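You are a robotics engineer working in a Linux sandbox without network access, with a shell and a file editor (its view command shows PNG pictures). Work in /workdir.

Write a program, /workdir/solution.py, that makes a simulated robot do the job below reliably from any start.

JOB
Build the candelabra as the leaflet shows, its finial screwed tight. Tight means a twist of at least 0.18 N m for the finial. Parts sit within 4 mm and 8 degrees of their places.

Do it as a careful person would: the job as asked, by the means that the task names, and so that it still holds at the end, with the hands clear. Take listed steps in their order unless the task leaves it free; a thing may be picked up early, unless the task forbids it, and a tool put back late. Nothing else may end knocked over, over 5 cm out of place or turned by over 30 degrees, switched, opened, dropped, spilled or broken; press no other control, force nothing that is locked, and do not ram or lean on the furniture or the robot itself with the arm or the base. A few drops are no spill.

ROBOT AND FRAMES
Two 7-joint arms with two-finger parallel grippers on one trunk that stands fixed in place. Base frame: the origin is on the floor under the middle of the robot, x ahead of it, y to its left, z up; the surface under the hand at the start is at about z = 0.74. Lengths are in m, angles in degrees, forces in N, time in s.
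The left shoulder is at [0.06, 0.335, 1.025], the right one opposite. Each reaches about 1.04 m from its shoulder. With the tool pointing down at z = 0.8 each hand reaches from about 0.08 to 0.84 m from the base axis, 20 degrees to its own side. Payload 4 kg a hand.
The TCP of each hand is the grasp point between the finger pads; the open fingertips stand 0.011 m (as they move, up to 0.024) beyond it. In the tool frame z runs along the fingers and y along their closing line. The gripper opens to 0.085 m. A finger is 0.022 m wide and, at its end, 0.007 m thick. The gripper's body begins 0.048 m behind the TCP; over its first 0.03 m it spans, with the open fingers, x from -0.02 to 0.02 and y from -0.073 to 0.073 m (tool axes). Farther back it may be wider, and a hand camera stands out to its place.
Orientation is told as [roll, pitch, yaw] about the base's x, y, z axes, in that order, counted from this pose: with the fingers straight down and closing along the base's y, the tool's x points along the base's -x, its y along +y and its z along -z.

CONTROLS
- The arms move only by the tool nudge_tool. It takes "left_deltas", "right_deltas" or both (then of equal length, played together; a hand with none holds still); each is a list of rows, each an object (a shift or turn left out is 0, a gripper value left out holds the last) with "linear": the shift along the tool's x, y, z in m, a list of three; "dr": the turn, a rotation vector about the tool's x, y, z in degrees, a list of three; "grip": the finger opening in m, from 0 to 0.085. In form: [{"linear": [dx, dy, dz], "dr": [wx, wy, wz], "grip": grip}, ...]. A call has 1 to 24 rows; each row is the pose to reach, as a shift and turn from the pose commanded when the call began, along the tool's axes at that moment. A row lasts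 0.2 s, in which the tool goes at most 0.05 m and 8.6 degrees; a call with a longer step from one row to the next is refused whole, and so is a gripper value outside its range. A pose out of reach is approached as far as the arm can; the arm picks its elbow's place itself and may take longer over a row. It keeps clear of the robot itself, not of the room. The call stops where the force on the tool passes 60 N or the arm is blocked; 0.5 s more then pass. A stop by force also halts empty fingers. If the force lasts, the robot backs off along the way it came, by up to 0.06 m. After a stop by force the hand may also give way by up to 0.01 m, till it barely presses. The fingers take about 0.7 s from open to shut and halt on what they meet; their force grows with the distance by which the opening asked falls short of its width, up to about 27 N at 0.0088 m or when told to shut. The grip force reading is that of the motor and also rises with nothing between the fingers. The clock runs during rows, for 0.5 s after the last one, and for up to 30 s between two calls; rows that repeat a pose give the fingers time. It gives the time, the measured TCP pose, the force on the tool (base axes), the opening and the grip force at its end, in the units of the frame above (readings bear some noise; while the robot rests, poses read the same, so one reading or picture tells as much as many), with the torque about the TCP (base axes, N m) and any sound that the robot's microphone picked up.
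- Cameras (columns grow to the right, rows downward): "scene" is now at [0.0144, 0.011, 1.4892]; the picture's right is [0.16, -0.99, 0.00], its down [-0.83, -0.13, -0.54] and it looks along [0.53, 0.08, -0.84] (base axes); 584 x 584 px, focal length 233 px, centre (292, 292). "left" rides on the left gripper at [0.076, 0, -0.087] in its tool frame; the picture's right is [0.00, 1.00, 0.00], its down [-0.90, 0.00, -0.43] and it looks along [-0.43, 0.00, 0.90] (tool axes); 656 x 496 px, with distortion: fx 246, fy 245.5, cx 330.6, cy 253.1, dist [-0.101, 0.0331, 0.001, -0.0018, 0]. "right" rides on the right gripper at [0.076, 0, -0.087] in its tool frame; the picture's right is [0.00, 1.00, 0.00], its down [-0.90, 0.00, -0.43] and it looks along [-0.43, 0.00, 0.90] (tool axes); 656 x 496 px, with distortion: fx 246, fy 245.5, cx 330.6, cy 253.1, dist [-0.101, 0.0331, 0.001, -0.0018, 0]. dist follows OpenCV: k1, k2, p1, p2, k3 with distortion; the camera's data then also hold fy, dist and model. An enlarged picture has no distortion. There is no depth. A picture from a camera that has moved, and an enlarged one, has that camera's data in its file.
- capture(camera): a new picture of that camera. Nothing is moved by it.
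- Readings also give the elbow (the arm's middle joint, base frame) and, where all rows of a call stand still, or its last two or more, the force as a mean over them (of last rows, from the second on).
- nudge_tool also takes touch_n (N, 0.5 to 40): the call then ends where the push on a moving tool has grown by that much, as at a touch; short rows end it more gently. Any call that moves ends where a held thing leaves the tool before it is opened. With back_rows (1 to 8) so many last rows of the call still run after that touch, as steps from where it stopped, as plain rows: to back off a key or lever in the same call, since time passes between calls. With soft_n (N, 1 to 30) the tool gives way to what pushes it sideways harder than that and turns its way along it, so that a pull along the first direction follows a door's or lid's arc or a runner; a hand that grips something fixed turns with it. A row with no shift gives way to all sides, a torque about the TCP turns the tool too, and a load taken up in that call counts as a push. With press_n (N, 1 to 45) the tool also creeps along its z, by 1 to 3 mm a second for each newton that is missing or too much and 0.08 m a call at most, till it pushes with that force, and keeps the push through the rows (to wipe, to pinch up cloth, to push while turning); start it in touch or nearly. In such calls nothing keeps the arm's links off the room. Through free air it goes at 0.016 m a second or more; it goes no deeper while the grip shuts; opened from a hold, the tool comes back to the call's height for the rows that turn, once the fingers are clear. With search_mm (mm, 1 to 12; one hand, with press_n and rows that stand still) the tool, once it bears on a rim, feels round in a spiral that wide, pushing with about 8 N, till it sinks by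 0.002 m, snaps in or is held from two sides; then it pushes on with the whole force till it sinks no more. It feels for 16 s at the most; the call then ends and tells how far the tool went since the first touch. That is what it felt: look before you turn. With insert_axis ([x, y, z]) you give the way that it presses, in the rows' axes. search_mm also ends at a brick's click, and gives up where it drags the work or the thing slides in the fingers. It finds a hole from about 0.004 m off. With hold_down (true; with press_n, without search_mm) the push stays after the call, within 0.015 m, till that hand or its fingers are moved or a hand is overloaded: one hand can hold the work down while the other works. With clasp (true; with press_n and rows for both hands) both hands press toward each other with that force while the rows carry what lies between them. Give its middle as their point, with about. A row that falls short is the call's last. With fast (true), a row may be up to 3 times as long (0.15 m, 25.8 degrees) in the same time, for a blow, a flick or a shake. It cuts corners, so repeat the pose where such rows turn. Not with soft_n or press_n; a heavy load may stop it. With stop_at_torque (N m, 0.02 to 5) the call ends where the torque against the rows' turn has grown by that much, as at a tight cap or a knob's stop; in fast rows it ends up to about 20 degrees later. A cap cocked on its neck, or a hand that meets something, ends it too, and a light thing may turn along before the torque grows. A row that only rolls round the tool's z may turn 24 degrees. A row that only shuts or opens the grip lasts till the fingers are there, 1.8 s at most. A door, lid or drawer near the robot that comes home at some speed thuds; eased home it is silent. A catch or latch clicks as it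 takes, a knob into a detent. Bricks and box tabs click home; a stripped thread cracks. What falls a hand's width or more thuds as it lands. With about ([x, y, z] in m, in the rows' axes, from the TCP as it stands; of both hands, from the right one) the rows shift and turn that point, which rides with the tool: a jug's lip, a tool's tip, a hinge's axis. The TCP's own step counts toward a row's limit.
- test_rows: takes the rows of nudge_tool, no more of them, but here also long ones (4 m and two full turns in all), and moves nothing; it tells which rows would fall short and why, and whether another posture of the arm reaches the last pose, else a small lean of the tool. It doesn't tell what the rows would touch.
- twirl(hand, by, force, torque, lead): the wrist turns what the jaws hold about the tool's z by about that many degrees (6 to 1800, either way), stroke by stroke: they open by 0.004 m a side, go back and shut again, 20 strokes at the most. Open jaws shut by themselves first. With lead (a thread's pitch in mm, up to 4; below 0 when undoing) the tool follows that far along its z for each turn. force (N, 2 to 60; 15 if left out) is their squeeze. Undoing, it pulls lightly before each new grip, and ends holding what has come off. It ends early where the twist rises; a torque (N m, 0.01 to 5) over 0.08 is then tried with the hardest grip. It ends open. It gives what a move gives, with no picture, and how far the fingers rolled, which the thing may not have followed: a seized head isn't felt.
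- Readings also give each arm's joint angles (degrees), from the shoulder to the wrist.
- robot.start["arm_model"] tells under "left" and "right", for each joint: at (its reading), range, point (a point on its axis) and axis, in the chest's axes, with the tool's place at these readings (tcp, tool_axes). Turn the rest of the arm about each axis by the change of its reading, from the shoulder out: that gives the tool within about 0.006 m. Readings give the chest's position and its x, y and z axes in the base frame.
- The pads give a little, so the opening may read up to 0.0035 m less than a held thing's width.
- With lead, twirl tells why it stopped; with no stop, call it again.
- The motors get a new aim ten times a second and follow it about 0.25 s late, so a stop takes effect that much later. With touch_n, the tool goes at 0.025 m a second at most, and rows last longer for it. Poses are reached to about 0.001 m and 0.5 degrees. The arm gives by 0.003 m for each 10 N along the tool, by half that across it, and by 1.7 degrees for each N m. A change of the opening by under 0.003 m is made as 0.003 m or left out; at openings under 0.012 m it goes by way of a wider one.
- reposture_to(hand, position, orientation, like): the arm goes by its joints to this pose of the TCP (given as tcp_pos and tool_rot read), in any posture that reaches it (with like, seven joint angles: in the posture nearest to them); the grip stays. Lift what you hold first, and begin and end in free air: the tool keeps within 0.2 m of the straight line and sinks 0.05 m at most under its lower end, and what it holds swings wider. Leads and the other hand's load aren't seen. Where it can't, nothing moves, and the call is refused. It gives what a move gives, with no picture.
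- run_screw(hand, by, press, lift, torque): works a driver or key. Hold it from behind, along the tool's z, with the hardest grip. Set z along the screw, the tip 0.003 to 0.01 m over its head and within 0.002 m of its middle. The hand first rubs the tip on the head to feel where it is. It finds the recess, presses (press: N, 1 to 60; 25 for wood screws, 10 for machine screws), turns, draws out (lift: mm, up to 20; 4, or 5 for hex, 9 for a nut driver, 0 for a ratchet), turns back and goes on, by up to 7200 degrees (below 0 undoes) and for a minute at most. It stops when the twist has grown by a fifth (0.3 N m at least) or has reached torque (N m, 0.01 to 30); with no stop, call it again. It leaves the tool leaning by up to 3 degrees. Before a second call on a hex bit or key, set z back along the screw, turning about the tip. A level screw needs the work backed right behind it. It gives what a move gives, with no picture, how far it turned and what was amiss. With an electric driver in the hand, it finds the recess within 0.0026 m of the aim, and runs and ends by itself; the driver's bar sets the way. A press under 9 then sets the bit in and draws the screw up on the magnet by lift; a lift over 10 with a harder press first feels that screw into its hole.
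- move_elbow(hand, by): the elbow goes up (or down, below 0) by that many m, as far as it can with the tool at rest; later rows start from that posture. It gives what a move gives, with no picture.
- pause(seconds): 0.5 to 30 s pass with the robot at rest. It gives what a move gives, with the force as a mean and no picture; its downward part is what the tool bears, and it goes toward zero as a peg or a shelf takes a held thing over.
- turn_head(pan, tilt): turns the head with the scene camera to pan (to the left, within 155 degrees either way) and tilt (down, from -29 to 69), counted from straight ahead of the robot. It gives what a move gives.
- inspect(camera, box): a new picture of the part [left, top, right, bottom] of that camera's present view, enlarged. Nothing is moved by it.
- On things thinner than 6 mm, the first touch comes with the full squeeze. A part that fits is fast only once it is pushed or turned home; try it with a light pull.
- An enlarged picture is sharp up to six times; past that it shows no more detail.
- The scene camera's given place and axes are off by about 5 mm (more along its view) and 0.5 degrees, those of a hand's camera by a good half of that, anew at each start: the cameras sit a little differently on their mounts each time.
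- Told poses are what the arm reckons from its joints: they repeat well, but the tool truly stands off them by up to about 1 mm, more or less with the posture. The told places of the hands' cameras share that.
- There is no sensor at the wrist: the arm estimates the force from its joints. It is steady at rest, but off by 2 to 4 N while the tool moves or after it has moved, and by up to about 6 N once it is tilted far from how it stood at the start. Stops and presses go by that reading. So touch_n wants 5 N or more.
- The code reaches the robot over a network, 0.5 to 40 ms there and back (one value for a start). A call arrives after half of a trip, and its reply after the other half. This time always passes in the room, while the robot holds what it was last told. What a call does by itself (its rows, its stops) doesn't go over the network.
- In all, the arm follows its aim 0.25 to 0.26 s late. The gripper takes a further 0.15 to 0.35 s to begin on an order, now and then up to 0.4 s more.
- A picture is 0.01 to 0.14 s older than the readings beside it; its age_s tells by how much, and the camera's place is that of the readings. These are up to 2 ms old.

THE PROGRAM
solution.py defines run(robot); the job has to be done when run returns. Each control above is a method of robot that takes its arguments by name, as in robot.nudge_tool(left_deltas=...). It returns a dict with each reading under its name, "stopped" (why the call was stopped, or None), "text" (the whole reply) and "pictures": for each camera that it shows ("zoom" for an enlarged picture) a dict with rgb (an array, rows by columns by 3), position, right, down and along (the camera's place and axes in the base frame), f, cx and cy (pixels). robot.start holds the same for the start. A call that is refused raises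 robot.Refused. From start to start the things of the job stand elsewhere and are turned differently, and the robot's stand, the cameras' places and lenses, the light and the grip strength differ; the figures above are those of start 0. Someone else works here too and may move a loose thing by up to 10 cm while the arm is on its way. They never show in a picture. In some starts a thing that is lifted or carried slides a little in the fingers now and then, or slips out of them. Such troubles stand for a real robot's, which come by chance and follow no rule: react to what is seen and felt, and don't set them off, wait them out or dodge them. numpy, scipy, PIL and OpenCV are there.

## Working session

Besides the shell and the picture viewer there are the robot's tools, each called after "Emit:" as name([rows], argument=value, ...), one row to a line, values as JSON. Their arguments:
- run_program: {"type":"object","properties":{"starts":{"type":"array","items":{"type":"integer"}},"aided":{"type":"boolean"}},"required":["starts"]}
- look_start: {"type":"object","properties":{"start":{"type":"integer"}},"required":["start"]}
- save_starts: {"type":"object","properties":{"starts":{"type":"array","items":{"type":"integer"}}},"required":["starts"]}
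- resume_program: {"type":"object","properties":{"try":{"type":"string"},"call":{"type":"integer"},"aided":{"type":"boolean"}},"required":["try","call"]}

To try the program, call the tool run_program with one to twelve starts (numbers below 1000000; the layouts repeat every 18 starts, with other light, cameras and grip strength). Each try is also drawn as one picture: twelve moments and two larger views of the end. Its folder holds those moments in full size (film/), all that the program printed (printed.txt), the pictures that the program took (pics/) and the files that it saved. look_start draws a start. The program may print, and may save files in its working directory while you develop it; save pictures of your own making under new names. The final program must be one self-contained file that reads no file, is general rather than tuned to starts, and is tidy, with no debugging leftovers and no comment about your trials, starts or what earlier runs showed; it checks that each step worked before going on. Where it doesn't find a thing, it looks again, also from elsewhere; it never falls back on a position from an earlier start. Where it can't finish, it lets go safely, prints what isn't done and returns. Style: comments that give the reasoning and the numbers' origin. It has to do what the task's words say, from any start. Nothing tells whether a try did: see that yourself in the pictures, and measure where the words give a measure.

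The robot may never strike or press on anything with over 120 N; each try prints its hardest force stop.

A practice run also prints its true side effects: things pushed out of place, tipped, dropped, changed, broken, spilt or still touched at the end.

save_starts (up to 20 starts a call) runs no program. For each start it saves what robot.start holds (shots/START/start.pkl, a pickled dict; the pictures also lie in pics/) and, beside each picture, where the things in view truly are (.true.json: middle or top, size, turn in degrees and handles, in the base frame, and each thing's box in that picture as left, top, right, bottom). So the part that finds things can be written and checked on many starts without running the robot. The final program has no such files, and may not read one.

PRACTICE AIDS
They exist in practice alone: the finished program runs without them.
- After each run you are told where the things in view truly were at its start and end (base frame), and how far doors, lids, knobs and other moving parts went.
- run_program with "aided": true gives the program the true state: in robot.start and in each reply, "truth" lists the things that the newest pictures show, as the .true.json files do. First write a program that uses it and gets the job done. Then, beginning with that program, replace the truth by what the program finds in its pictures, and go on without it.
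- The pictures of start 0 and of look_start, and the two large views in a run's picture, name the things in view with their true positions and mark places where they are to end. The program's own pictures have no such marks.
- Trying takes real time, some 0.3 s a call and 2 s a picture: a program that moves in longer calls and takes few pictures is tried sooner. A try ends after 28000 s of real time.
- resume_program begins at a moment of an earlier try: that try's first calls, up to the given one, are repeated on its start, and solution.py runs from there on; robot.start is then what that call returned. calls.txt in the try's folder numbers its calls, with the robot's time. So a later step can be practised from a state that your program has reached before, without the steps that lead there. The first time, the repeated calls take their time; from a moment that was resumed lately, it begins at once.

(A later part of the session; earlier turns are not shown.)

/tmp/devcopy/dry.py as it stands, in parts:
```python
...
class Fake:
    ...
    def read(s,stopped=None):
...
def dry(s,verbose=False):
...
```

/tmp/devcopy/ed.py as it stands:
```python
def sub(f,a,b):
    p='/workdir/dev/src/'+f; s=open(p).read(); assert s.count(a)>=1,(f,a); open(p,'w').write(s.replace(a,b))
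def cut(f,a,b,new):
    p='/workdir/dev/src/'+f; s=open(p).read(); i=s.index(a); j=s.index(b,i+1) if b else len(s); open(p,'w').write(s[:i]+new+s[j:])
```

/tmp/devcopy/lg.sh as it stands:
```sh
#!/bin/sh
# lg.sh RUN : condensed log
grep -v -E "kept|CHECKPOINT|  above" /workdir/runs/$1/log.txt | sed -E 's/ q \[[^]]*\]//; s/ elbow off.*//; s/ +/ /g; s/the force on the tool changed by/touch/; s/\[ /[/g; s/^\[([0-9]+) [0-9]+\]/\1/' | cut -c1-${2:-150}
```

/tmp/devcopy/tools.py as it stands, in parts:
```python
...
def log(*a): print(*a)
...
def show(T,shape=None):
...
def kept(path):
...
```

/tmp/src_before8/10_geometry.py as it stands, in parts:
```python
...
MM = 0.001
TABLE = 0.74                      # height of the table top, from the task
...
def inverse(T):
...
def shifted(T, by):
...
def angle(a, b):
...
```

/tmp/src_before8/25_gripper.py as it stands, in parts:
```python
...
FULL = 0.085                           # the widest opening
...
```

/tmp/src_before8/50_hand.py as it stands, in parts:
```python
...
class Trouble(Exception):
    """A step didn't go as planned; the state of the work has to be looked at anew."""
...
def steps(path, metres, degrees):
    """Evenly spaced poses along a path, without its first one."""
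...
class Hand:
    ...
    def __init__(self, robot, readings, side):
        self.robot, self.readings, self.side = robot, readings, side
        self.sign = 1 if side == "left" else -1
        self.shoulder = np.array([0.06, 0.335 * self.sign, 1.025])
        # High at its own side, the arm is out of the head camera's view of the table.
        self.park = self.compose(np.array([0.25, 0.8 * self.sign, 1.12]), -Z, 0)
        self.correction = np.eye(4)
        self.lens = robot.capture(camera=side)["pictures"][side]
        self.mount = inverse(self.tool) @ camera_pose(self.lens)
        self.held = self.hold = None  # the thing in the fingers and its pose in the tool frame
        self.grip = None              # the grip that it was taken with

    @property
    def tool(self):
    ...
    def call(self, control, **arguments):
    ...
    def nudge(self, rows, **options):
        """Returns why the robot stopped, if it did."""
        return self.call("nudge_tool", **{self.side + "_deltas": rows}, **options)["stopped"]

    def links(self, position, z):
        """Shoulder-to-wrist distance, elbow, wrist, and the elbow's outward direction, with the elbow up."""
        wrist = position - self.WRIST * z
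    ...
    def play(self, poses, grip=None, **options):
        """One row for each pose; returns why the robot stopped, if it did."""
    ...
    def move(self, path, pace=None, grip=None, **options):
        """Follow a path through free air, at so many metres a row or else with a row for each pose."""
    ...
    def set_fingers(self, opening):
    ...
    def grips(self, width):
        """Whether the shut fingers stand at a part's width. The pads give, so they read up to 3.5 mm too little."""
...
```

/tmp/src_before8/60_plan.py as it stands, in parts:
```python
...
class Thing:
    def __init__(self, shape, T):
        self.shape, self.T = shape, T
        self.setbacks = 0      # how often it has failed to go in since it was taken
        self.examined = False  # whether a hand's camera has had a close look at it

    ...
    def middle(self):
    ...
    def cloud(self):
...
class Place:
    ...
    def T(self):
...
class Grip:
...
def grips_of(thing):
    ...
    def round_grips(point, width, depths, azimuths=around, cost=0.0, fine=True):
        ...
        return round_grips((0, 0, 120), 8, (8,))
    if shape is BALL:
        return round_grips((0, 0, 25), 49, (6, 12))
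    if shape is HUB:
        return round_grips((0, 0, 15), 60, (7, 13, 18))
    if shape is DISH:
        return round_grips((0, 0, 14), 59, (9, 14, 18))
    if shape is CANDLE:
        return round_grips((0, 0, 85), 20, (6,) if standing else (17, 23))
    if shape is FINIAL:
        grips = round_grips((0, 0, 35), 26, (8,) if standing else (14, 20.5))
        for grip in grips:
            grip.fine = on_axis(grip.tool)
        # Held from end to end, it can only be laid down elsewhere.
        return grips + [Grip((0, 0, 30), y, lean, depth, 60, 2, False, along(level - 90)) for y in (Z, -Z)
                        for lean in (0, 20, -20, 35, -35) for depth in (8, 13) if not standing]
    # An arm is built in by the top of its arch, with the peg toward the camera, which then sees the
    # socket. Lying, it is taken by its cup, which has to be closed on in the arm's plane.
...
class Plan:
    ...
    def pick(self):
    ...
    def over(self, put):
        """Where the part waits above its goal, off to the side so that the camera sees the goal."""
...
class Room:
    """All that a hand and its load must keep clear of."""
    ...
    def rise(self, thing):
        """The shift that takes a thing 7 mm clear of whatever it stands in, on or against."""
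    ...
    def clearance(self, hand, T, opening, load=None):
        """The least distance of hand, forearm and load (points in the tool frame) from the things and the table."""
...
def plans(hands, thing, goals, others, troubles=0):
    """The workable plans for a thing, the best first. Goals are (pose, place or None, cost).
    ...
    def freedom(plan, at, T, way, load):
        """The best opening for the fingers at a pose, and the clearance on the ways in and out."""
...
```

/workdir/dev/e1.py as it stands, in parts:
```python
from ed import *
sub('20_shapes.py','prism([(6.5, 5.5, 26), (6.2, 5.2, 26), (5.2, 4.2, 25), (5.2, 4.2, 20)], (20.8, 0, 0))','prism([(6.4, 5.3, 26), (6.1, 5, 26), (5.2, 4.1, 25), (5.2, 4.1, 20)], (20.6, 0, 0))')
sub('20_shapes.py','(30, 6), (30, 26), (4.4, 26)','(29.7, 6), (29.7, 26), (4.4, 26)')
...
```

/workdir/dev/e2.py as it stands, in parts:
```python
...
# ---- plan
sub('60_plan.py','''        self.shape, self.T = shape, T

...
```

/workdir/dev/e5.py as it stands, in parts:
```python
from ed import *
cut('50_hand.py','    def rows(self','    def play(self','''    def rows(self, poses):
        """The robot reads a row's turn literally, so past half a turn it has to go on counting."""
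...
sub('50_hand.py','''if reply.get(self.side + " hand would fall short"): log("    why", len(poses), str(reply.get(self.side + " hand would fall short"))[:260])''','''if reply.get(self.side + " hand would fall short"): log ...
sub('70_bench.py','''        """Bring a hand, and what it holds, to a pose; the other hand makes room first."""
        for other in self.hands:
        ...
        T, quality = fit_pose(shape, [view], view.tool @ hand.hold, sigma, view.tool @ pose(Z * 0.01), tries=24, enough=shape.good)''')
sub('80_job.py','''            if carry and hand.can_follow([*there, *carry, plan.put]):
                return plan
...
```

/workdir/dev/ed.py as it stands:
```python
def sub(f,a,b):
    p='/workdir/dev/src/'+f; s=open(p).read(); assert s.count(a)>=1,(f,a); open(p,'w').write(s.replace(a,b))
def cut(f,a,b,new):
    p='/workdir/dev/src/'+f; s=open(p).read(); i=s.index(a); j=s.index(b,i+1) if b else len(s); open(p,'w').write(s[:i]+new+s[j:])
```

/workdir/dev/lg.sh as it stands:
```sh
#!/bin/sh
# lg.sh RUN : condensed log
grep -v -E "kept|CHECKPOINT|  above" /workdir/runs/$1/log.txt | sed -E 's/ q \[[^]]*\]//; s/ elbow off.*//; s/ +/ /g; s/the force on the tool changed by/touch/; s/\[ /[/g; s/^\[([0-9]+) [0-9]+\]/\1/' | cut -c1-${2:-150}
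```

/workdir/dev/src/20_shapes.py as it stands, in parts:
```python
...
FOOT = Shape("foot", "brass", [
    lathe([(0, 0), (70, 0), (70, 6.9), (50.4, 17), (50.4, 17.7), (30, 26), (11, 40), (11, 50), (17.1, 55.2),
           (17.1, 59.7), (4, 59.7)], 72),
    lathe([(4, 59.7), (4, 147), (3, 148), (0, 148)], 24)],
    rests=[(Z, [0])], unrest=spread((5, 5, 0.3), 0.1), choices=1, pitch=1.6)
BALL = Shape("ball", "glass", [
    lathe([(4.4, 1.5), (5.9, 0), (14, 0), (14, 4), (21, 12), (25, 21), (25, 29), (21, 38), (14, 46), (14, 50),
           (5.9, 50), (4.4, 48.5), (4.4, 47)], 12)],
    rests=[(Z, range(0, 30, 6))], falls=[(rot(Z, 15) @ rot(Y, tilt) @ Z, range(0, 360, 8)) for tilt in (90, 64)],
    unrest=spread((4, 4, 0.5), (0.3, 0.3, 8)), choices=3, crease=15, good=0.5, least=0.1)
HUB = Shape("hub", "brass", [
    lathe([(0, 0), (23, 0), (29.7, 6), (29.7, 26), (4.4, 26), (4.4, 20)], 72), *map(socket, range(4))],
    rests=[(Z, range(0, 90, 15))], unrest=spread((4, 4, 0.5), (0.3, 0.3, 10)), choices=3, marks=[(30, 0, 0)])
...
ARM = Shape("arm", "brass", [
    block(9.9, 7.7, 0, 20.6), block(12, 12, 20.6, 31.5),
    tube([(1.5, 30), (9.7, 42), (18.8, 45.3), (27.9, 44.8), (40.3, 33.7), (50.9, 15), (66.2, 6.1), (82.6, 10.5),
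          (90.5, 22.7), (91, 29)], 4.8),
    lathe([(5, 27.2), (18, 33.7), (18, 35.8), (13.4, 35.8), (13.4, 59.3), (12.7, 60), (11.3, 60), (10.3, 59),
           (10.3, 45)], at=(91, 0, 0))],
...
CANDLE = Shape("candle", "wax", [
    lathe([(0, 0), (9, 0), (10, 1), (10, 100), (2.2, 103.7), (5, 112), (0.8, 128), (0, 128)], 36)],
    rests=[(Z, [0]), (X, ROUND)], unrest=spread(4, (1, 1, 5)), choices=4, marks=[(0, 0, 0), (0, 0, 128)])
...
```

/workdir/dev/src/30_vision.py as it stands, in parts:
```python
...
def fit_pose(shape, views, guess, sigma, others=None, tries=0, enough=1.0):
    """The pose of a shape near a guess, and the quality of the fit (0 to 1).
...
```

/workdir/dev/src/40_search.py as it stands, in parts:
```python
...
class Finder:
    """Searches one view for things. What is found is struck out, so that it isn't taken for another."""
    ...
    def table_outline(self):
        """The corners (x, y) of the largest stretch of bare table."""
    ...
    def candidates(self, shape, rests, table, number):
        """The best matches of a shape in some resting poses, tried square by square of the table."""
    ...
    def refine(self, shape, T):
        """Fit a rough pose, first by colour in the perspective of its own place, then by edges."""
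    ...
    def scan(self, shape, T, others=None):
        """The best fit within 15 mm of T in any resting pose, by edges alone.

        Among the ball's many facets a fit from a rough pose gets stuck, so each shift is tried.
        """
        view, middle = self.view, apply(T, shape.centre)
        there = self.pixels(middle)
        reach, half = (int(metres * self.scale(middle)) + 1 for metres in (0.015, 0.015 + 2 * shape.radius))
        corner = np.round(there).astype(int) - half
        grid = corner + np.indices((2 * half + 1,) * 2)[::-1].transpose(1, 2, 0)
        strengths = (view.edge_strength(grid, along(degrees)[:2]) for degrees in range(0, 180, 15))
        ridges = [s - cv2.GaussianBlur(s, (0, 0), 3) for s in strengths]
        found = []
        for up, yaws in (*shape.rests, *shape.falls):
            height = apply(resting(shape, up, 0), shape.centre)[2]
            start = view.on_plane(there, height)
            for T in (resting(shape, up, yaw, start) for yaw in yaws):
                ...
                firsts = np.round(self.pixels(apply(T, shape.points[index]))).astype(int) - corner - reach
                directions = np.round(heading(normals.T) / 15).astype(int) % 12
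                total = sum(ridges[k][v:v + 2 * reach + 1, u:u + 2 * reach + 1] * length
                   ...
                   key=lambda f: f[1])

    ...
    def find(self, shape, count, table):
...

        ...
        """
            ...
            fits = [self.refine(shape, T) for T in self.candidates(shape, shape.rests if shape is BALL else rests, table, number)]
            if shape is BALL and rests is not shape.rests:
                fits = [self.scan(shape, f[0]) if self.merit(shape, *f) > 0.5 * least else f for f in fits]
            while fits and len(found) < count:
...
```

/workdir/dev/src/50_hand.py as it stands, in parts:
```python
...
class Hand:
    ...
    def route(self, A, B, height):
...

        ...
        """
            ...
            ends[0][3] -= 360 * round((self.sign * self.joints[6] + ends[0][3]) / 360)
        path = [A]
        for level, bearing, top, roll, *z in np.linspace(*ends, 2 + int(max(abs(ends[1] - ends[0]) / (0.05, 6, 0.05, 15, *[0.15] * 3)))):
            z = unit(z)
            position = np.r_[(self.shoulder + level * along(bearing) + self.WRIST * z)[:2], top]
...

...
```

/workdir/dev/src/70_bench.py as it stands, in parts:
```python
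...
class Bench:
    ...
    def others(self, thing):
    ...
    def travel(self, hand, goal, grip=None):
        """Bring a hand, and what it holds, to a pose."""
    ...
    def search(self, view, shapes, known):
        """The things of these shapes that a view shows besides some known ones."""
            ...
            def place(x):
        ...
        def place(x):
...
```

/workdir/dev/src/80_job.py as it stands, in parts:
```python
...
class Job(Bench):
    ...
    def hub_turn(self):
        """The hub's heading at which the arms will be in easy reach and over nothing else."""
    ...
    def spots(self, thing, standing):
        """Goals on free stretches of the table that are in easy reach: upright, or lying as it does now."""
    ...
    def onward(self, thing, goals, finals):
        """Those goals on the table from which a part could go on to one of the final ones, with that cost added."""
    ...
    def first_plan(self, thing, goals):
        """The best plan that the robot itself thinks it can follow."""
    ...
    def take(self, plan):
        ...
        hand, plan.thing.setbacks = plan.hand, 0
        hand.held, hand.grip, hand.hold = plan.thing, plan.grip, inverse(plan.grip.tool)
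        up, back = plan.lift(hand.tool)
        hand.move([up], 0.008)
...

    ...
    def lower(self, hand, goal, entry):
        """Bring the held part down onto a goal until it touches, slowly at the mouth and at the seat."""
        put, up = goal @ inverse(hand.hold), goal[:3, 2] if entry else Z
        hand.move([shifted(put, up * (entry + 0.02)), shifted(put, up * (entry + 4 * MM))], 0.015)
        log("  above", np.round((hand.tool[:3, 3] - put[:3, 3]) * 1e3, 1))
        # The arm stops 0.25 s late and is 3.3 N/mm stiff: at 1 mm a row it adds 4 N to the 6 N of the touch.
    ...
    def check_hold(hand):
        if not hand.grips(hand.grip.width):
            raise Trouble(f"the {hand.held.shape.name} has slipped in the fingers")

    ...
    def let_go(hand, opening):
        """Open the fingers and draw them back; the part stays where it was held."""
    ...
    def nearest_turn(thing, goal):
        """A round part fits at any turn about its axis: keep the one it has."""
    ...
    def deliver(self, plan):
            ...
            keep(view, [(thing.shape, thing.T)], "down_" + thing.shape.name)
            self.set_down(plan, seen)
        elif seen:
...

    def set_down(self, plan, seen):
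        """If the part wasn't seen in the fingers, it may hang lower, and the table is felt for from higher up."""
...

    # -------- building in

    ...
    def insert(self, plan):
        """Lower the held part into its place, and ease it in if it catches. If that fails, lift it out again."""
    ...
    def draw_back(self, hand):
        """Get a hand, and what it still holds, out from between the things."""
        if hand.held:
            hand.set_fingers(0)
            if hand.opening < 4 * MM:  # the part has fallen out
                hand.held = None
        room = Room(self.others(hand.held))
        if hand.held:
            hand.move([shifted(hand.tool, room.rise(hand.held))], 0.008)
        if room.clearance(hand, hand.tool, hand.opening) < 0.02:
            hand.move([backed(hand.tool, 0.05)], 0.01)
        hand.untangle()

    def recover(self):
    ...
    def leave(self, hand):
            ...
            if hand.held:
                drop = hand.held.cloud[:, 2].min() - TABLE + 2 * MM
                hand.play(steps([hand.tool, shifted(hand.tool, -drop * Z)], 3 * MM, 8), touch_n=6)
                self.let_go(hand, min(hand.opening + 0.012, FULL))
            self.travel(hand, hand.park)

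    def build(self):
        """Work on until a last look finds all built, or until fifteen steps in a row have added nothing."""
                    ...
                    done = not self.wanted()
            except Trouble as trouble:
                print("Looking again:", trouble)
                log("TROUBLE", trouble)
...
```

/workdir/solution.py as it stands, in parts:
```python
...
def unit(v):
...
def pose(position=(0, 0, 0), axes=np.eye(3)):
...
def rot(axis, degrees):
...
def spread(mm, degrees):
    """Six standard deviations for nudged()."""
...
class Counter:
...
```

View /tmp/a.png

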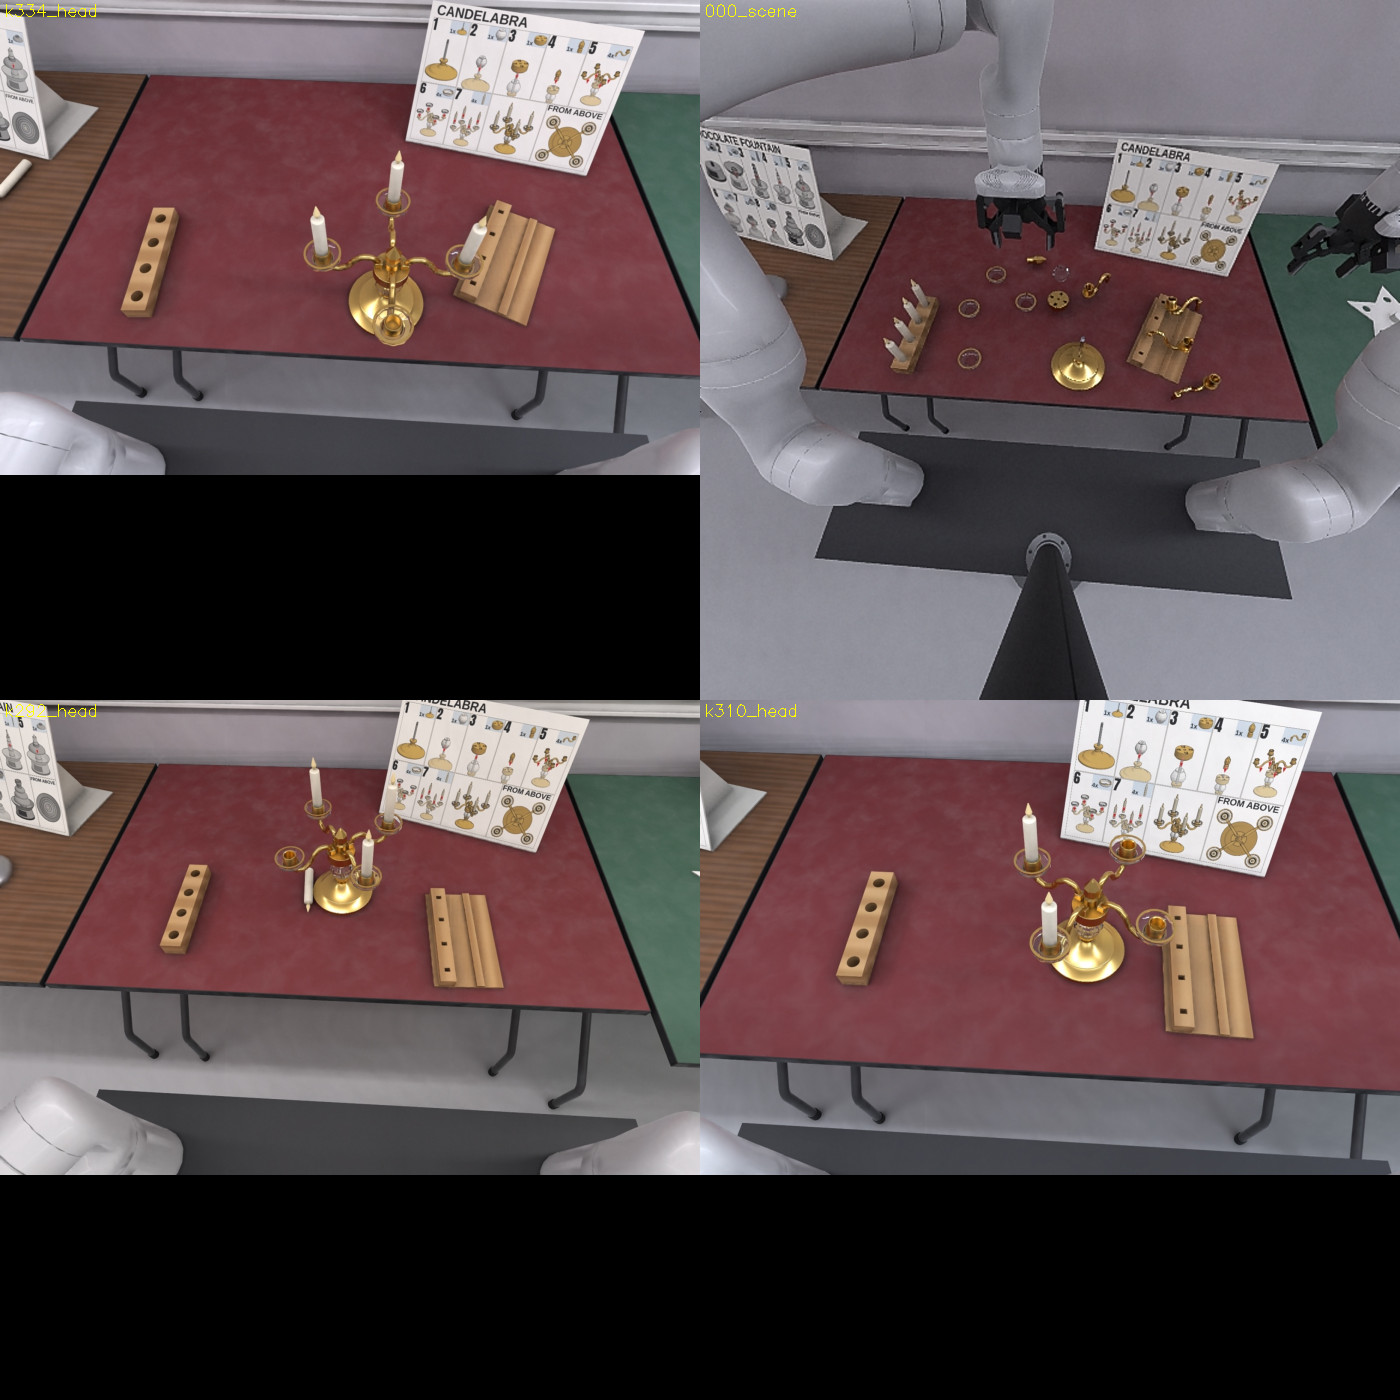

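```bash
cd /workdir/dev; cat > /tmp/e.py <<'E'
from ed import *
sub('50_hand.py','''        self.grip = None              # the grip that it was taken with
''','''        self.grip = None              # the grip that it was taken with
        self.slipped = False          # whether it has since got out of that grip
''')
sub('50_hand.py','''        """Returns why the robot stopped, if it did."""
        return self.call("nudge_tool", **{self.side + "_deltas": rows}, **options)["stopped"]
''','''        """Returns why the robot stopped, if it did."""
        stopped = self.call("nudge_tool", **{self.side + "_deltas": rows}, **options)["stopped"]
        self.slipped |= "left the tool" in (stopped or "")
        return stopped
''')
sub('80_job.py','''        hand.held, hand.grip, hand.hold = plan.thing, plan.grip, inverse(plan.grip.tool)
''','''        hand.held, hand.grip, hand.hold, hand.slipped = plan.thing, plan.grip, inverse(plan.grip.tool), False
''')
sub('80_job.py','''        hand.move([shifted(put, up * (entry + 0.02)), shifted(put, up * (entry + 4 * MM))], 0.015)
''','''        hand.move([shifted(put, up * (entry + 0.02)), shifted(put, up * (entry + 4 * MM))], 0.015, touch_n=10)
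''')
sub('80_job.py','''        if not hand.grips(hand.grip.width):
            raise Trouble(f"the {hand.held''','''        hand.slipped |= not hand.grips(hand.grip.width)
        if hand.slipped:
            raise Trouble(f"the {hand.held''')
cut('80_job.py','    def set_down(self','    # -------- building in','''    def set_down(self, plan, sure):
        """If it isn't sure how the part sits in the fingers, it may hang lower, and the table is felt for from higher up."""
        hand, thing = plan.hand, plan.thing
        goal = self.nearest_turn(thing, plan.goal)
        self.lower(hand, goal, 0 if sure else 0.03)
        if sure and (thing.T - goal)[2, 3] > 8 * MM:
            raise Trouble(f"something is in the way where the {thing.shape.name} was to be set down")
        self.let_go(hand, plan.release)
        self.used.append(thing.middle[:2])

    def set_down_here(self, hand):
        """Lower what a hand holds straight down till it touches, and let go of it."""
        drop = hand.held.cloud[:, 2].min() - TABLE + 2 * MM
        hand.play(steps([hand.tool, shifted(hand.tool, -drop * Z)], 2 * MM, 8), touch_n=6)
        self.let_go(hand, min(hand.opening + 0.012, FULL))

''')
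sub('80_job.py','self.set_down(plan, seen)','self.set_down(plan, seen and thing.setbacks < 2)')
cut('80_job.py','''        if hand.held:
            hand.set_fingers(0)''','''        if room.clearance(hand, hand.tool''','''        if hand.held:
            hand.set_fingers(0)
            if hand.opening < 3 * MM:  # the part has fallen out
                hand.held = None
            elif hand.slipped:  # the fingers have caught it again, and it isn't known how far it hangs out
                self.set_down_here(hand)
        room = Room(self.others(hand.held))
        if hand.held:
            hand.held.setbacks += 1
            hand.move([shifted(hand.tool, room.rise(hand.held))], 0.008)
''')
cut('80_job.py','''                drop = hand.held.cloud[:, 2].min() - TABLE + 2 * MM
                hand.play''','''            self.travel(hand, hand.park)

    def build''','''                self.set_down_here(hand)
''')
sub('60_plan.py','''        return round_grips((0, 0, 85), 20, (6,) if standing else (17, 23))
''','''        # It is built in by its upper end; lying hemmed in, it can be drawn out by any other.
        spare = [grip for z in (12, 35, 60) for grip in round_grips((0, 0, z), 20, (17, 23), cost=2, fine=False)]
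        return round_grips((0, 0, 85), 20, (6,) if standing else (17, 23)) + spare * (not standing)
''')
sub('60_plan.py','# how often it has failed to go in since it was taken','# how often something has gone wrong with it since it was taken')
E
PYTHONPATH=.:$PYTHONPATH python3 /tmp/e.py; cat dry.py | head -60
```

```text
"""Dry run of the planner: no vision, the robot replaced by min-norm IK."""
import sys,os,traceback
os.environ['OMP_NUM_THREADS']=os.environ['OPENBLAS_NUM_THREADS']='1'
sys.path.insert(0,'/workdir/dev')
import tools
from tools import *
import k1
cv2.setNumThreads(1)
LIM=np.array(k1.model['left']['range']); 
def track(side,q,T):
    q=np.array(q,float)
    for _ in range(25):
        E,J,P=k1.fk(side,q); e=np.r_[T[:3,3]-E[:3,3],np.radians(rotation_vector(T[:3,:3]@E[:3,:3].T))]
        if np.linalg.norm(e)<3e-4: break
        d=np.degrees(J.T@np.linalg.solve(J@J.T+1e-3*np.eye(6),e)); q=np.clip(q+d*min(1,15/abs(d).max()),LIM[:,0],LIM[:,1])
    return q,np.linalg.norm(e[:3])<0.004 and np.linalg.norm(e[3:])<0.03,P
class Fake:
    class Refused(Exception): pass
    def __init__(s):
        s.q={k:np.array(k1.model[k]['at']) for k in('left','right')}; s.T={k:k1.fk(k,s.q[k])[0] for k in s.q}; s.w={k:FULL for k in s.q}; s.t=0; s.width=0.03; s.start=s.read(); s.resets=0
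    def read(s,stopped=None):
        r={'time':s.t,'stopped':stopped}
        for k in s.q:
            r[k+'_tcp_pos']=s.T[k][:3,3].copy(); r[k+'_tool_rot']=Rotation.from_matrix(s.T[k][:3,:3]@DOWN).as_euler('xyz',degrees=True)
            r[k+'_gripper_width']=s.w[k]; r[k+'_joint angles']=np.round(s.q[k]).tolist(); r[k+'_elbow']=k1.fk(k,s.q[k])[2][3]; r[k+'_wrist_force']=0
        return r
    def capture(s,camera):
        T=s.T.get(camera,np.eye(4)); return {'pictures':{camera:dict(position=T[:3,3],right=T[:3,0],down=T[:3,1],along=T[:3,2])}}
    def run(s,side,rows):
        q,T0,T=s.q[side],s.T[side],s.T[side]
        for n,r in enumerate(rows):
            N=T0@pose(r.get('linear',(0,0,0)),Rotation.from_rotvec(r.get('dr',(0,0,0)),degrees=True).as_matrix())
            for S in steps([T,N],0.04,10):
                q2,ok,P=track(side,q,S)
                if np.linalg.norm(P[5]-(0.06,-0.335*(1 if side=='left' else -1),1.025))<0.15: return q,T,f'(row {n}/{len(rows)} other arm'
                if not ok: return q2,k1.fk(side,q2)[0],f'(row {n}/{len(rows)} short {np.round(q2)}'
                q=q2
            T=N
        return q,T,None
    def test_rows(s,**k):
        (name,rows),=k.items(); side=name[:-7]; return {side+' hand would fall short':s.run(side,rows)[2]}
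    def nudge_tool(s,**k):
        name=[n for n in k if n.endswith('deltas')][0]; side,rows=name[:-7],k[name]
        s.q[side],s.T[side],why=s.run(side,rows); s.t+=0.5+0.2*len(rows)
        if why: tools.log('   FAKE',why)
        for r in rows:
            if 'grip' in r: s.w[side]=r['grip'] or s.width
        return s.read()
    def twirl(s,**k): return dict(s.read('torque'),text='strokes',**{'fingers rolled':1})
    def turn_head(s,**k): return s.read()
    def pause(s,**k): return s.read()
    def reposture_to(s,hand,position,orientation,like):
        T=pose(position,Rotation.from_euler('xyz',orientation,degrees=True).as_matrix()@DOWN)
        s.q[hand],s.T[hand]=track(hand,like,T)[0],T; s.resets+=1; return s.read()
    def move_elbow(s,hand,by):
        q=s.q[hand]; T=s.T[hand]; s.resets+=1
        for _ in range(200):
            E,J,P=k1.fk(hand,q); n=np.linalg.svd(J)[2][-1]; dz=k1.fk(hand,q+n*0.1)[2][3,2]-P[3,2]
            q2,ok,P2=track(hand,q+np.sign(dz)*n*2,T)
            if not ok or P2[3,2]<=P[3,2]: break
```

```bash
cd /workdir; python3 - <<'E'
import glob,re
for f in sorted(glob.glob('runs/*/log.txt')):
    n=int(f.split('/')[1][:3])
    if n in (34,35,36,38): continue
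    L=open(f).readlines()
    for i,l in enumerate(L):
        if 'TROUBLE' in l and 'left the tool' in l:
            nxt=next((x for x in L[i+1:] if re.search('gripped|in hand|lowered',x)),'')
            if 'gripped' not in nxt: print(f,l[:40],nxt[:100])
E
dev/lg.sh 018_start20 | grep -B4 -A8 "row 5" | cut -c1-150
cat > /tmp/c.py <<'E'
import sys; sys.path.insert(0,'/workdir/dev')
import tools, dry
from tools import *
k=sorted(glob.glob('/workdir/runs/038_start66/k*_head.pkl'))
for f in (k[-1],k[2]):
    v,_,things=kept(f)
    job=Job(dry.Fake()); job.things=things; job.table=Finder(v).table_outline()
    job.places[0].part=[t for t in things if t.shape is FOOT][0]
    c=min((t for t in things if t.shape is CANDLE),key=lambda t:np.linalg.norm(t.middle-(.628,.142,.75)))
    print(f,show(c.T,CANDLE),[np.round(t.middle,2).tolist() for t in things if t.shape is CANDLE])
    for p in itertools.islice(plans(job.hands,c,job.spots(c,False),job.others(c)),2): print('  ',p.hand.side,np.round(p.grip.tool[:3,3],3),round(angle(p.pick[:3,2],-Z)),p.cost)
E
grep -n "__main__" dev/dry.py; python3 /tmp/c.py 2>&1 | tail
```

```text
runs/018_start20/log.txt [501 44] TROUBLE the right hand didn't a [521 50]   in hand dish [-2.1 -0.1 -5. ] 6.3 q 0.07

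runs/020_start22/log.txt [1208 186] TROUBLE the right hand didn't 
491 locate dish [-0.2 -0.2 -0.4] at [0.4664 0.151 0.7492] tilt 0.2 q 0.75 merit 0.71
491 plan dish right tilt 0 1 roll -30 -30 open 0.077 0.077 cost 0.09 to [0.433 0.065 0.888] True rise 0.008
497 gripped 0.0587 roll -30
501 miss [72.4 98.6 -53.2] 1.7 roll -30
501 TROUBLE the right hand didn't arrive: stopped in row 5 (right hand): the held thing left the tool; the commanded pose is now the measured one
510 found leaflet [([0.929, -0.389, 0.869], 0.46)]
510 found rack [([0.589, -0.334, 0.754], 0.73)]
510 found block [([0.575, 0.31, 0.756], 0.47)]
510 foot still? [0.5 -1.4 -0. ] 0.7
510 found candle [([0.487, 0.306, 0.812], 0), ([0.545, 0.308, 0.812], 0), ([0.603, 0.311, 0.812], 0), ([0.661, 0.313, 0.812], 0)]
510 found dish [([0.858, 0.115, 0.749], 0.82), ([0.732, 0.021, 0.749], 0.78), ([0.469, 0.152, 0.749], 0.71)]
521 in hand dish [-2.1 -0.1 -5. ] 6.3 q 0.07
526 lowered [-0.5 -0.4 0.8] None [-1.4, 0.2, 5.1] roll -2
112:if __name__=='__main__':
/workdir/runs/038_start66/k292_head.pkl [628.7 142.4 752.9] yaw 119.1 tilt 90.7 [[0.69, -0.03, 0.96], [0.54, 0.01, 0.96], [0.73, 0.12, 0.96], [0.63, 0.14, 0.75]]
/workdir/runs/038_start66/k084_head.pkl [585.5 413.  812. ] yaw 0.0 tilt 0.5 [[0.65, 0.41, 0.93], [0.59, 0.41, 0.81], [0.53, 0.41, 0.81], [0.47, 0.41, 0.81]]
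   left [0.    0.    0.091] 0 1.794916016977167
   left [0.    0.    0.091] 0 1.811845328796136
```

```bash
cd /workdir/dev; cat > /tmp/e.py <<'E'
from ed import *
sub('80_job.py','''            except Trouble as trouble:
''','''            except (Trouble, ValueError, cv2.error) as trouble:  # the last two: a picture with nothing to compute on
''')
E
PYTHONPATH=.:$PYTHONPATH python3 /tmp/e.py; python3 final.py; cd ..; python3 - <<'E'
import ast,re,collections
s=open('solution.py').read(); t=ast.parse(s)
words=collections.Counter(re.findall(r'\w+',s))
for n in ast.walk(t):
    if isinstance(n,(ast.FunctionDef,ast.ClassDef)) and words[n.name]<2 and not n.name.startswith('__'): print('unused def',n.name)
    if isinstance(n,ast.FunctionDef):
        st={x.id for x in ast.walk(n) if isinstance(x,ast.Name) and isinstance(x.ctx,ast.Store)}|{a.arg for a in n.args.args}
        ld={x.id for x in ast.walk(n) if isinstance(x,ast.Name) and isinstance(x.ctx,ast.Load)}
        if st-ld-{'_','self'}: print(n.name,st-ld)
at={x.attr for x in ast.walk(t) if isinstance(x,ast.Attribute) and isinstance(x.ctx,ast.Store)}-{x.attr for x in ast.walk(t) if isinstance(x,ast.Attribute) and isinstance(x.ctx,ast.Load)}
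print('attrs never read',at)
print([n.id for x in t.body if isinstance(x,ast.Assign) for n in ast.walk(x.targets[0]) if isinstance(n,ast.Name) and words[n.id]<2])
for i,l in enumerate(s.splitlines(),1):
    if len(l)>125: print(i,len(l),l)
E
```

```text
2141 lines; longest 137
attrs never read set()
[]
237 126     unseen=[np.array([[(a, 212, z), (b, 212, z), (b, -212, z), (a, -212, z)] for a, b, z in ((220, 0, 0), (155, 150, 262))])],
483 128     x, quality = fit_often(shape, views, lambda x: [C @ nudged(guess, x, frame) for C in cameras], sigma, hiders, tries, enough)
690 131                             for (u, v), k, length in zip(np.clip(firsts, 0, 2 * (half - reach)), directions, shape.lengths[index]))
693 130         return max((fit_pose(shape, [view], T, spread(1, 2), others=others) for _, T in heapq.nlargest(3, found, lambda f: f[0])),
713 130             fits = [self.refine(shape, T) for T in self.candidates(shape, shape.rests if shape is BALL else rests, table, number)]
839 127         stoop = np.degrees(np.arcsin(np.sum(unit(elbow - self.shoulder) * unit((wrist - self.shoulder) * (1, 1, 0)), axis=-1)))
881 137         for level, bearing, top, roll, *z in np.linspace(*ends, 2 + int(max(abs(ends[1] - ends[0]) / (0.05, 6, 0.05, 15, *[0.15] * 3)))):
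1122 131         hidden = self.place.base.shape is FOOT and angle(part - camera, self.place.base.part.T[:3, 3] - 0.04 * aside - camera) < 12
1249 130         at_goal, plan.release = freedom(plan, plan.put, plan.goal, [shifted(plan.put, Z * heights[k]), plan.over(plan.put)], load)
1472 126             freer = max((fit_pose(shape, [view], shifted(T, sight * nearer), spread(4, 8), others=others, tries=3, enough=0.7)
1510 126         middle = np.clip(lens["f"] * seen[:2] / seen[2] + (lens["cx"], lens["cy"]), 50, lens["rgb"].shape[0] - 50).astype(int)
1511 128         picture = self.robot.inspect(camera="scene", box=[int(v) for v in (*(middle - 48), *(middle + 48))])["pictures"]["zoom"]
1675 127         return self.first_plan(thing, upright) or self.first_plan(thing, self.onward(thing, self.spots(thing, False), upright))
1687 129             whole[place] = place.part or Thing(place.shape, pose(T[:3, 3], rot(Z, self.hub_turn())) if place.shape is HUB else T)
1838 133         sigma = spread((3, 3, 0.3), (0.4, 0.4, 2)) if base.shape is ARM else spread((3, 3, 0.01), (0.01, 0.01, 3 if turns else 0.01))
1973 127         seated = off[2] < (2 if shape is ARM else 3) * MM and np.linalg.norm(off) < 7 * MM and angle(T[:3, 2], goal[:3, 2]) < 7
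```

```bash
cd /workdir/dev; cat > /tmp/e.py <<'E'
from ed import *
sub('20_shapes.py','''(a, -212, z)] for a, b, z in ((220''','''(a, -212, z)]
                      for a, b, z in ((220''')
sub('30_vision.py','''for C in cameras], sigma, hiders, tries, enough)''','''for C in cameras],
                           sigma, hiders, tries, enough)''')
sub('40_search.py','''                directions = np.round(heading''','''                firsts = np.clip(firsts, 0, 2 * (half - reach))
                directions = np.round(heading''')
sub('40_search.py','zip(np.clip(firsts, 0, 2 * (half - reach)), directions','zip(firsts, directions')
sub('40_search.py','''        return max((fit_pose(shape, [view], T, spread(1, 2), others=others) for _, T in heapq.nlargest(3, found, lambda f: f[0])),
                   key=lambda f: f[1])
''','''        best = heapq.nlargest(3, found, key=lambda f: f[0])
        return max((fit_pose(shape, [view], T, spread(1, 2), others=others) for _, T in best), key=lambda f: f[1])
''')
sub('40_search.py','''            fits = [self.refine(shape, T) for T in self.candidates(shape, shape.rests if shape is BALL else rests, table, number)]
''','''            rough = self.candidates(shape, shape.rests if shape is BALL else rests, table, number)
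            fits = [self.refine(shape, T) for T in rough]
''')
sub('40_search.py','''            if shape is BALL and rests is not shape.rests:
''','''            if shape is BALL and rests is not shape.rests:  # only its edges tell how a ball lies
''')
sub('50_hand.py','''        stoop = np.degrees(np.arcsin(np.sum(unit(elbow - self.shoulder) * unit((wrist - self.shoulder) * (1, 1, 0)), axis=-1)))
''','''        outward = unit((wrist - self.shoulder) * (1, 1, 0))
        stoop = np.degrees(np.arcsin(np.sum(unit(elbow - self.shoulder) * outward, axis=-1)))
''')
sub('50_hand.py','''        path = [A]
        for level, bearing, top, roll, *z in np.linspace(*ends, 2 + int(max(abs(ends[1] - ends[0]) / (0.05, 6, 0.05, 15, *[0.15] * 3)))):
''','''        path, count = [A], 2 + int(max(abs(ends[1] - ends[0]) / (0.05, 6, 0.05, 15, 0.15, 0.15, 0.15)))
        for level, bearing, top, roll, *z in np.linspace(*ends, count):
''')
sub('60_plan.py','''        hidden = self.place.base.shape is FOOT and angle(part - camera, self.place.base.part.T[:3, 3] - 0.04 * aside - camera) < 12
''','''        base = self.place.base.part
        hidden = base.shape is FOOT and angle(part - camera, base.T[:3, 3] - 0.04 * aside - camera) < 12
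''')
sub('60_plan.py','''        at_goal, plan.release = freedom(plan, plan.put, plan.goal, [shifted(plan.put, Z * heights[k]), plan.over(plan.put)], load)
''','''        way_in = [shifted(plan.put, Z * heights[k]), plan.over(plan.put)]
        at_goal, plan.release = freedom(plan, plan.put, plan.goal, way_in, load)
''')
sub('70_bench.py','''            freer = max((fit_pose(shape, [view], shifted(T, sight * nearer), spread(4, 8), others=others, tries=3, enough=0.7)
                         for nearer in np.arange(0, 0.031, 0.006)), key=lambda f: f[1])
''','''            starts = (shifted(T, sight * nearer) for nearer in np.arange(0, 0.031, 0.006))
            freer = max((fit_pose(shape, [view], S, spread(4, 8), others=others, tries=3, enough=0.7) for S in starts),
                        key=lambda f: f[1])
'''.replace('starts','guesses'))
sub('70_bench.py','''50, lens["rgb"].shape[0] - 50).astype(int)
        picture = self.robot.inspect(camera="scene", box=[int(v) for v in (*(middle - 48), *(middle + 48))])["pictures"]["zoom"]
''','''50, lens["rgb"].shape[0] - 50)
        box = [int(v) for v in (*(middle - 48), *(middle + 48))]  # a sixth of the picture, the most that is still sharp
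        picture = self.robot.inspect(camera="scene", box=box)["pictures"]["zoom"]
''')
sub('80_job.py','''        return self.first_plan(thing, upright) or self.first_plan(thing, self.onward(thing, self.spots(thing, False), upright))
''','''        return (self.first_plan(thing, upright)
                or self.first_plan(thing, self.onward(thing, self.spots(thing, False), upright)))
''')
sub('80_job.py','''            whole[place] = place.part or Thing(place.shape, pose(T[:3, 3], rot(Z, self.hub_turn())) if place.shape is HUB else T)
''','''            T = pose(T[:3, 3], rot(Z, self.hub_turn())) if place.shape is HUB else T
            whole[place] = place.part or Thing(place.shape, T)
''')
sub('80_job.py','''        sigma = spread((3, 3, 0.3), (0.4, 0.4, 2)) if base.shape is ARM else spread((3, 3, 0.01), (0.01, 0.01, 3 if turns else 0.01))
''','''        level = spread((3, 3, 0.01), (0.01, 0.01, 3 if turns else 0.01))
        sigma = spread((3, 3, 0.3), (0.4, 0.4, 2)) if base.shape is ARM else level
''')
sub('80_job.py','''        seated = off[2] < (2 if shape is ARM else 3) * MM and np.linalg.norm(off) < 7 * MM and angle(T[:3, 2], goal[:3, 2]) < 7
''','''        seated = (off[2] < (2 if shape is ARM else 3) * MM and np.linalg.norm(off) < 7 * MM
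                  and angle(T[:3, 2], goal[:3, 2]) < 7)
''')
E
PYTHONPATH=.:$PYTHONPATH python3 /tmp/e.py; python3 final.py; sed -n 60,125p dry.py | cut -c1-170 | tail -22; (timeout 500 python3 dry.py 0 > /tmp/d0.txt 2>&1 & timeout 500 python3 dry.py 4 > /tmp/d1.txt 2>&1; wait); tail -n 3 /tmp/d0.txt /tmp/d1.txt | cut -c1-200; grep -n -i -E "DROP =|log\(|pickle|open\(|truth|trial|start [0-9]" ../solution.py | grep -v np.log
```

```text
2154 lines; longest 125
            T=pose(along(rng.uniform(0,360))*rng.uniform(0,0.1))@turn(Z,rng.uniform(0,360),t.middle)@t.T; c=apply(T,t.shape.cloud)
            if tree.query(c[:,:2])[0].min()>0.012 and c[:,0].min()>0.24 and c[:,0].max()<0.9 and abs(c[:,1]).max()<0.62: t.T=T; break
    return [(t.shape.name,t.T) for t in things],layout[1]
def kept_layout(run):
    st=pickle.load(open(sorted(glob.glob(f'/workdir/runs/{run}/state*.pkl'),key=lambda f:int(f.split('state')[1][:-4]))[0],'rb')); return [(n,pose((.384,.34,.74)) if n=='
def dry(s,verbose=False):
    lines=[]; r=Fake()
    def lg(*a):
        lines.append(f'{r.t:.0f} '+' '.join(map(str,a)))
        if verbose: print(lines[-1],flush=True)
    tools.log=lg; tools.checkpoint=lambda j:None; tools.posture_text=lambda h:str(h.joints); tools.print=lambda *a:lg(*a)
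    j=Dry(r); j.layout=LAY[s%18] if s<18 else perturbed(LAY[s%18],s) if s!=45 else kept_layout('030_start45'); t=time.process_time()
    try: j.build()
    except Exception: lg(traceback.format_exc())
    open(f'/tmp/dry{s}.txt','w').write('\n'.join(lines)+'\n')
    n=lambda w:sum(w in l for l in lines)
    print(s,'built',len(j.built),'picks',n('gripped'),'trouble',n('TROUBLE'),'why',n('why'),'nocarry',n('no carry'),'resets',r.resets,'t',round(r.t),'cpu',round(time.proc
    return j
if __name__=='__main__':
    def f(s): dry(s)
    with multiprocessing.Pool(2) as p: p.map(f,[int(a) for a in sys.argv[1:]] or sorted(LAY),1)
==> /tmp/d0.txt <==
0 built 16 picks 16 trouble 0 why 0 nocarry 0 resets 4 t 281 cpu 46 

==> /tmp/d1.txt <==
4 built 16 picks 21 trouble 0 why 0 nocarry 0 resets 7 t 441 cpu 89 
1839:        drop = hand.held.cloud[:, 2].min() - TABLE + 2 * MM
```

```bash
cd /workdir; cp solution.py dev/final_v1.py; md5sum solution.py; tail -5 solution.py
```

```text
3096f8371f5b37938a94d4e26cbbf72a  solution.py
        print("Not done: " + ", ".join(undone or ["the last check"]) + "." if not done else "The candelabra is built.")


def run(robot):
    Job(robot).build()
```

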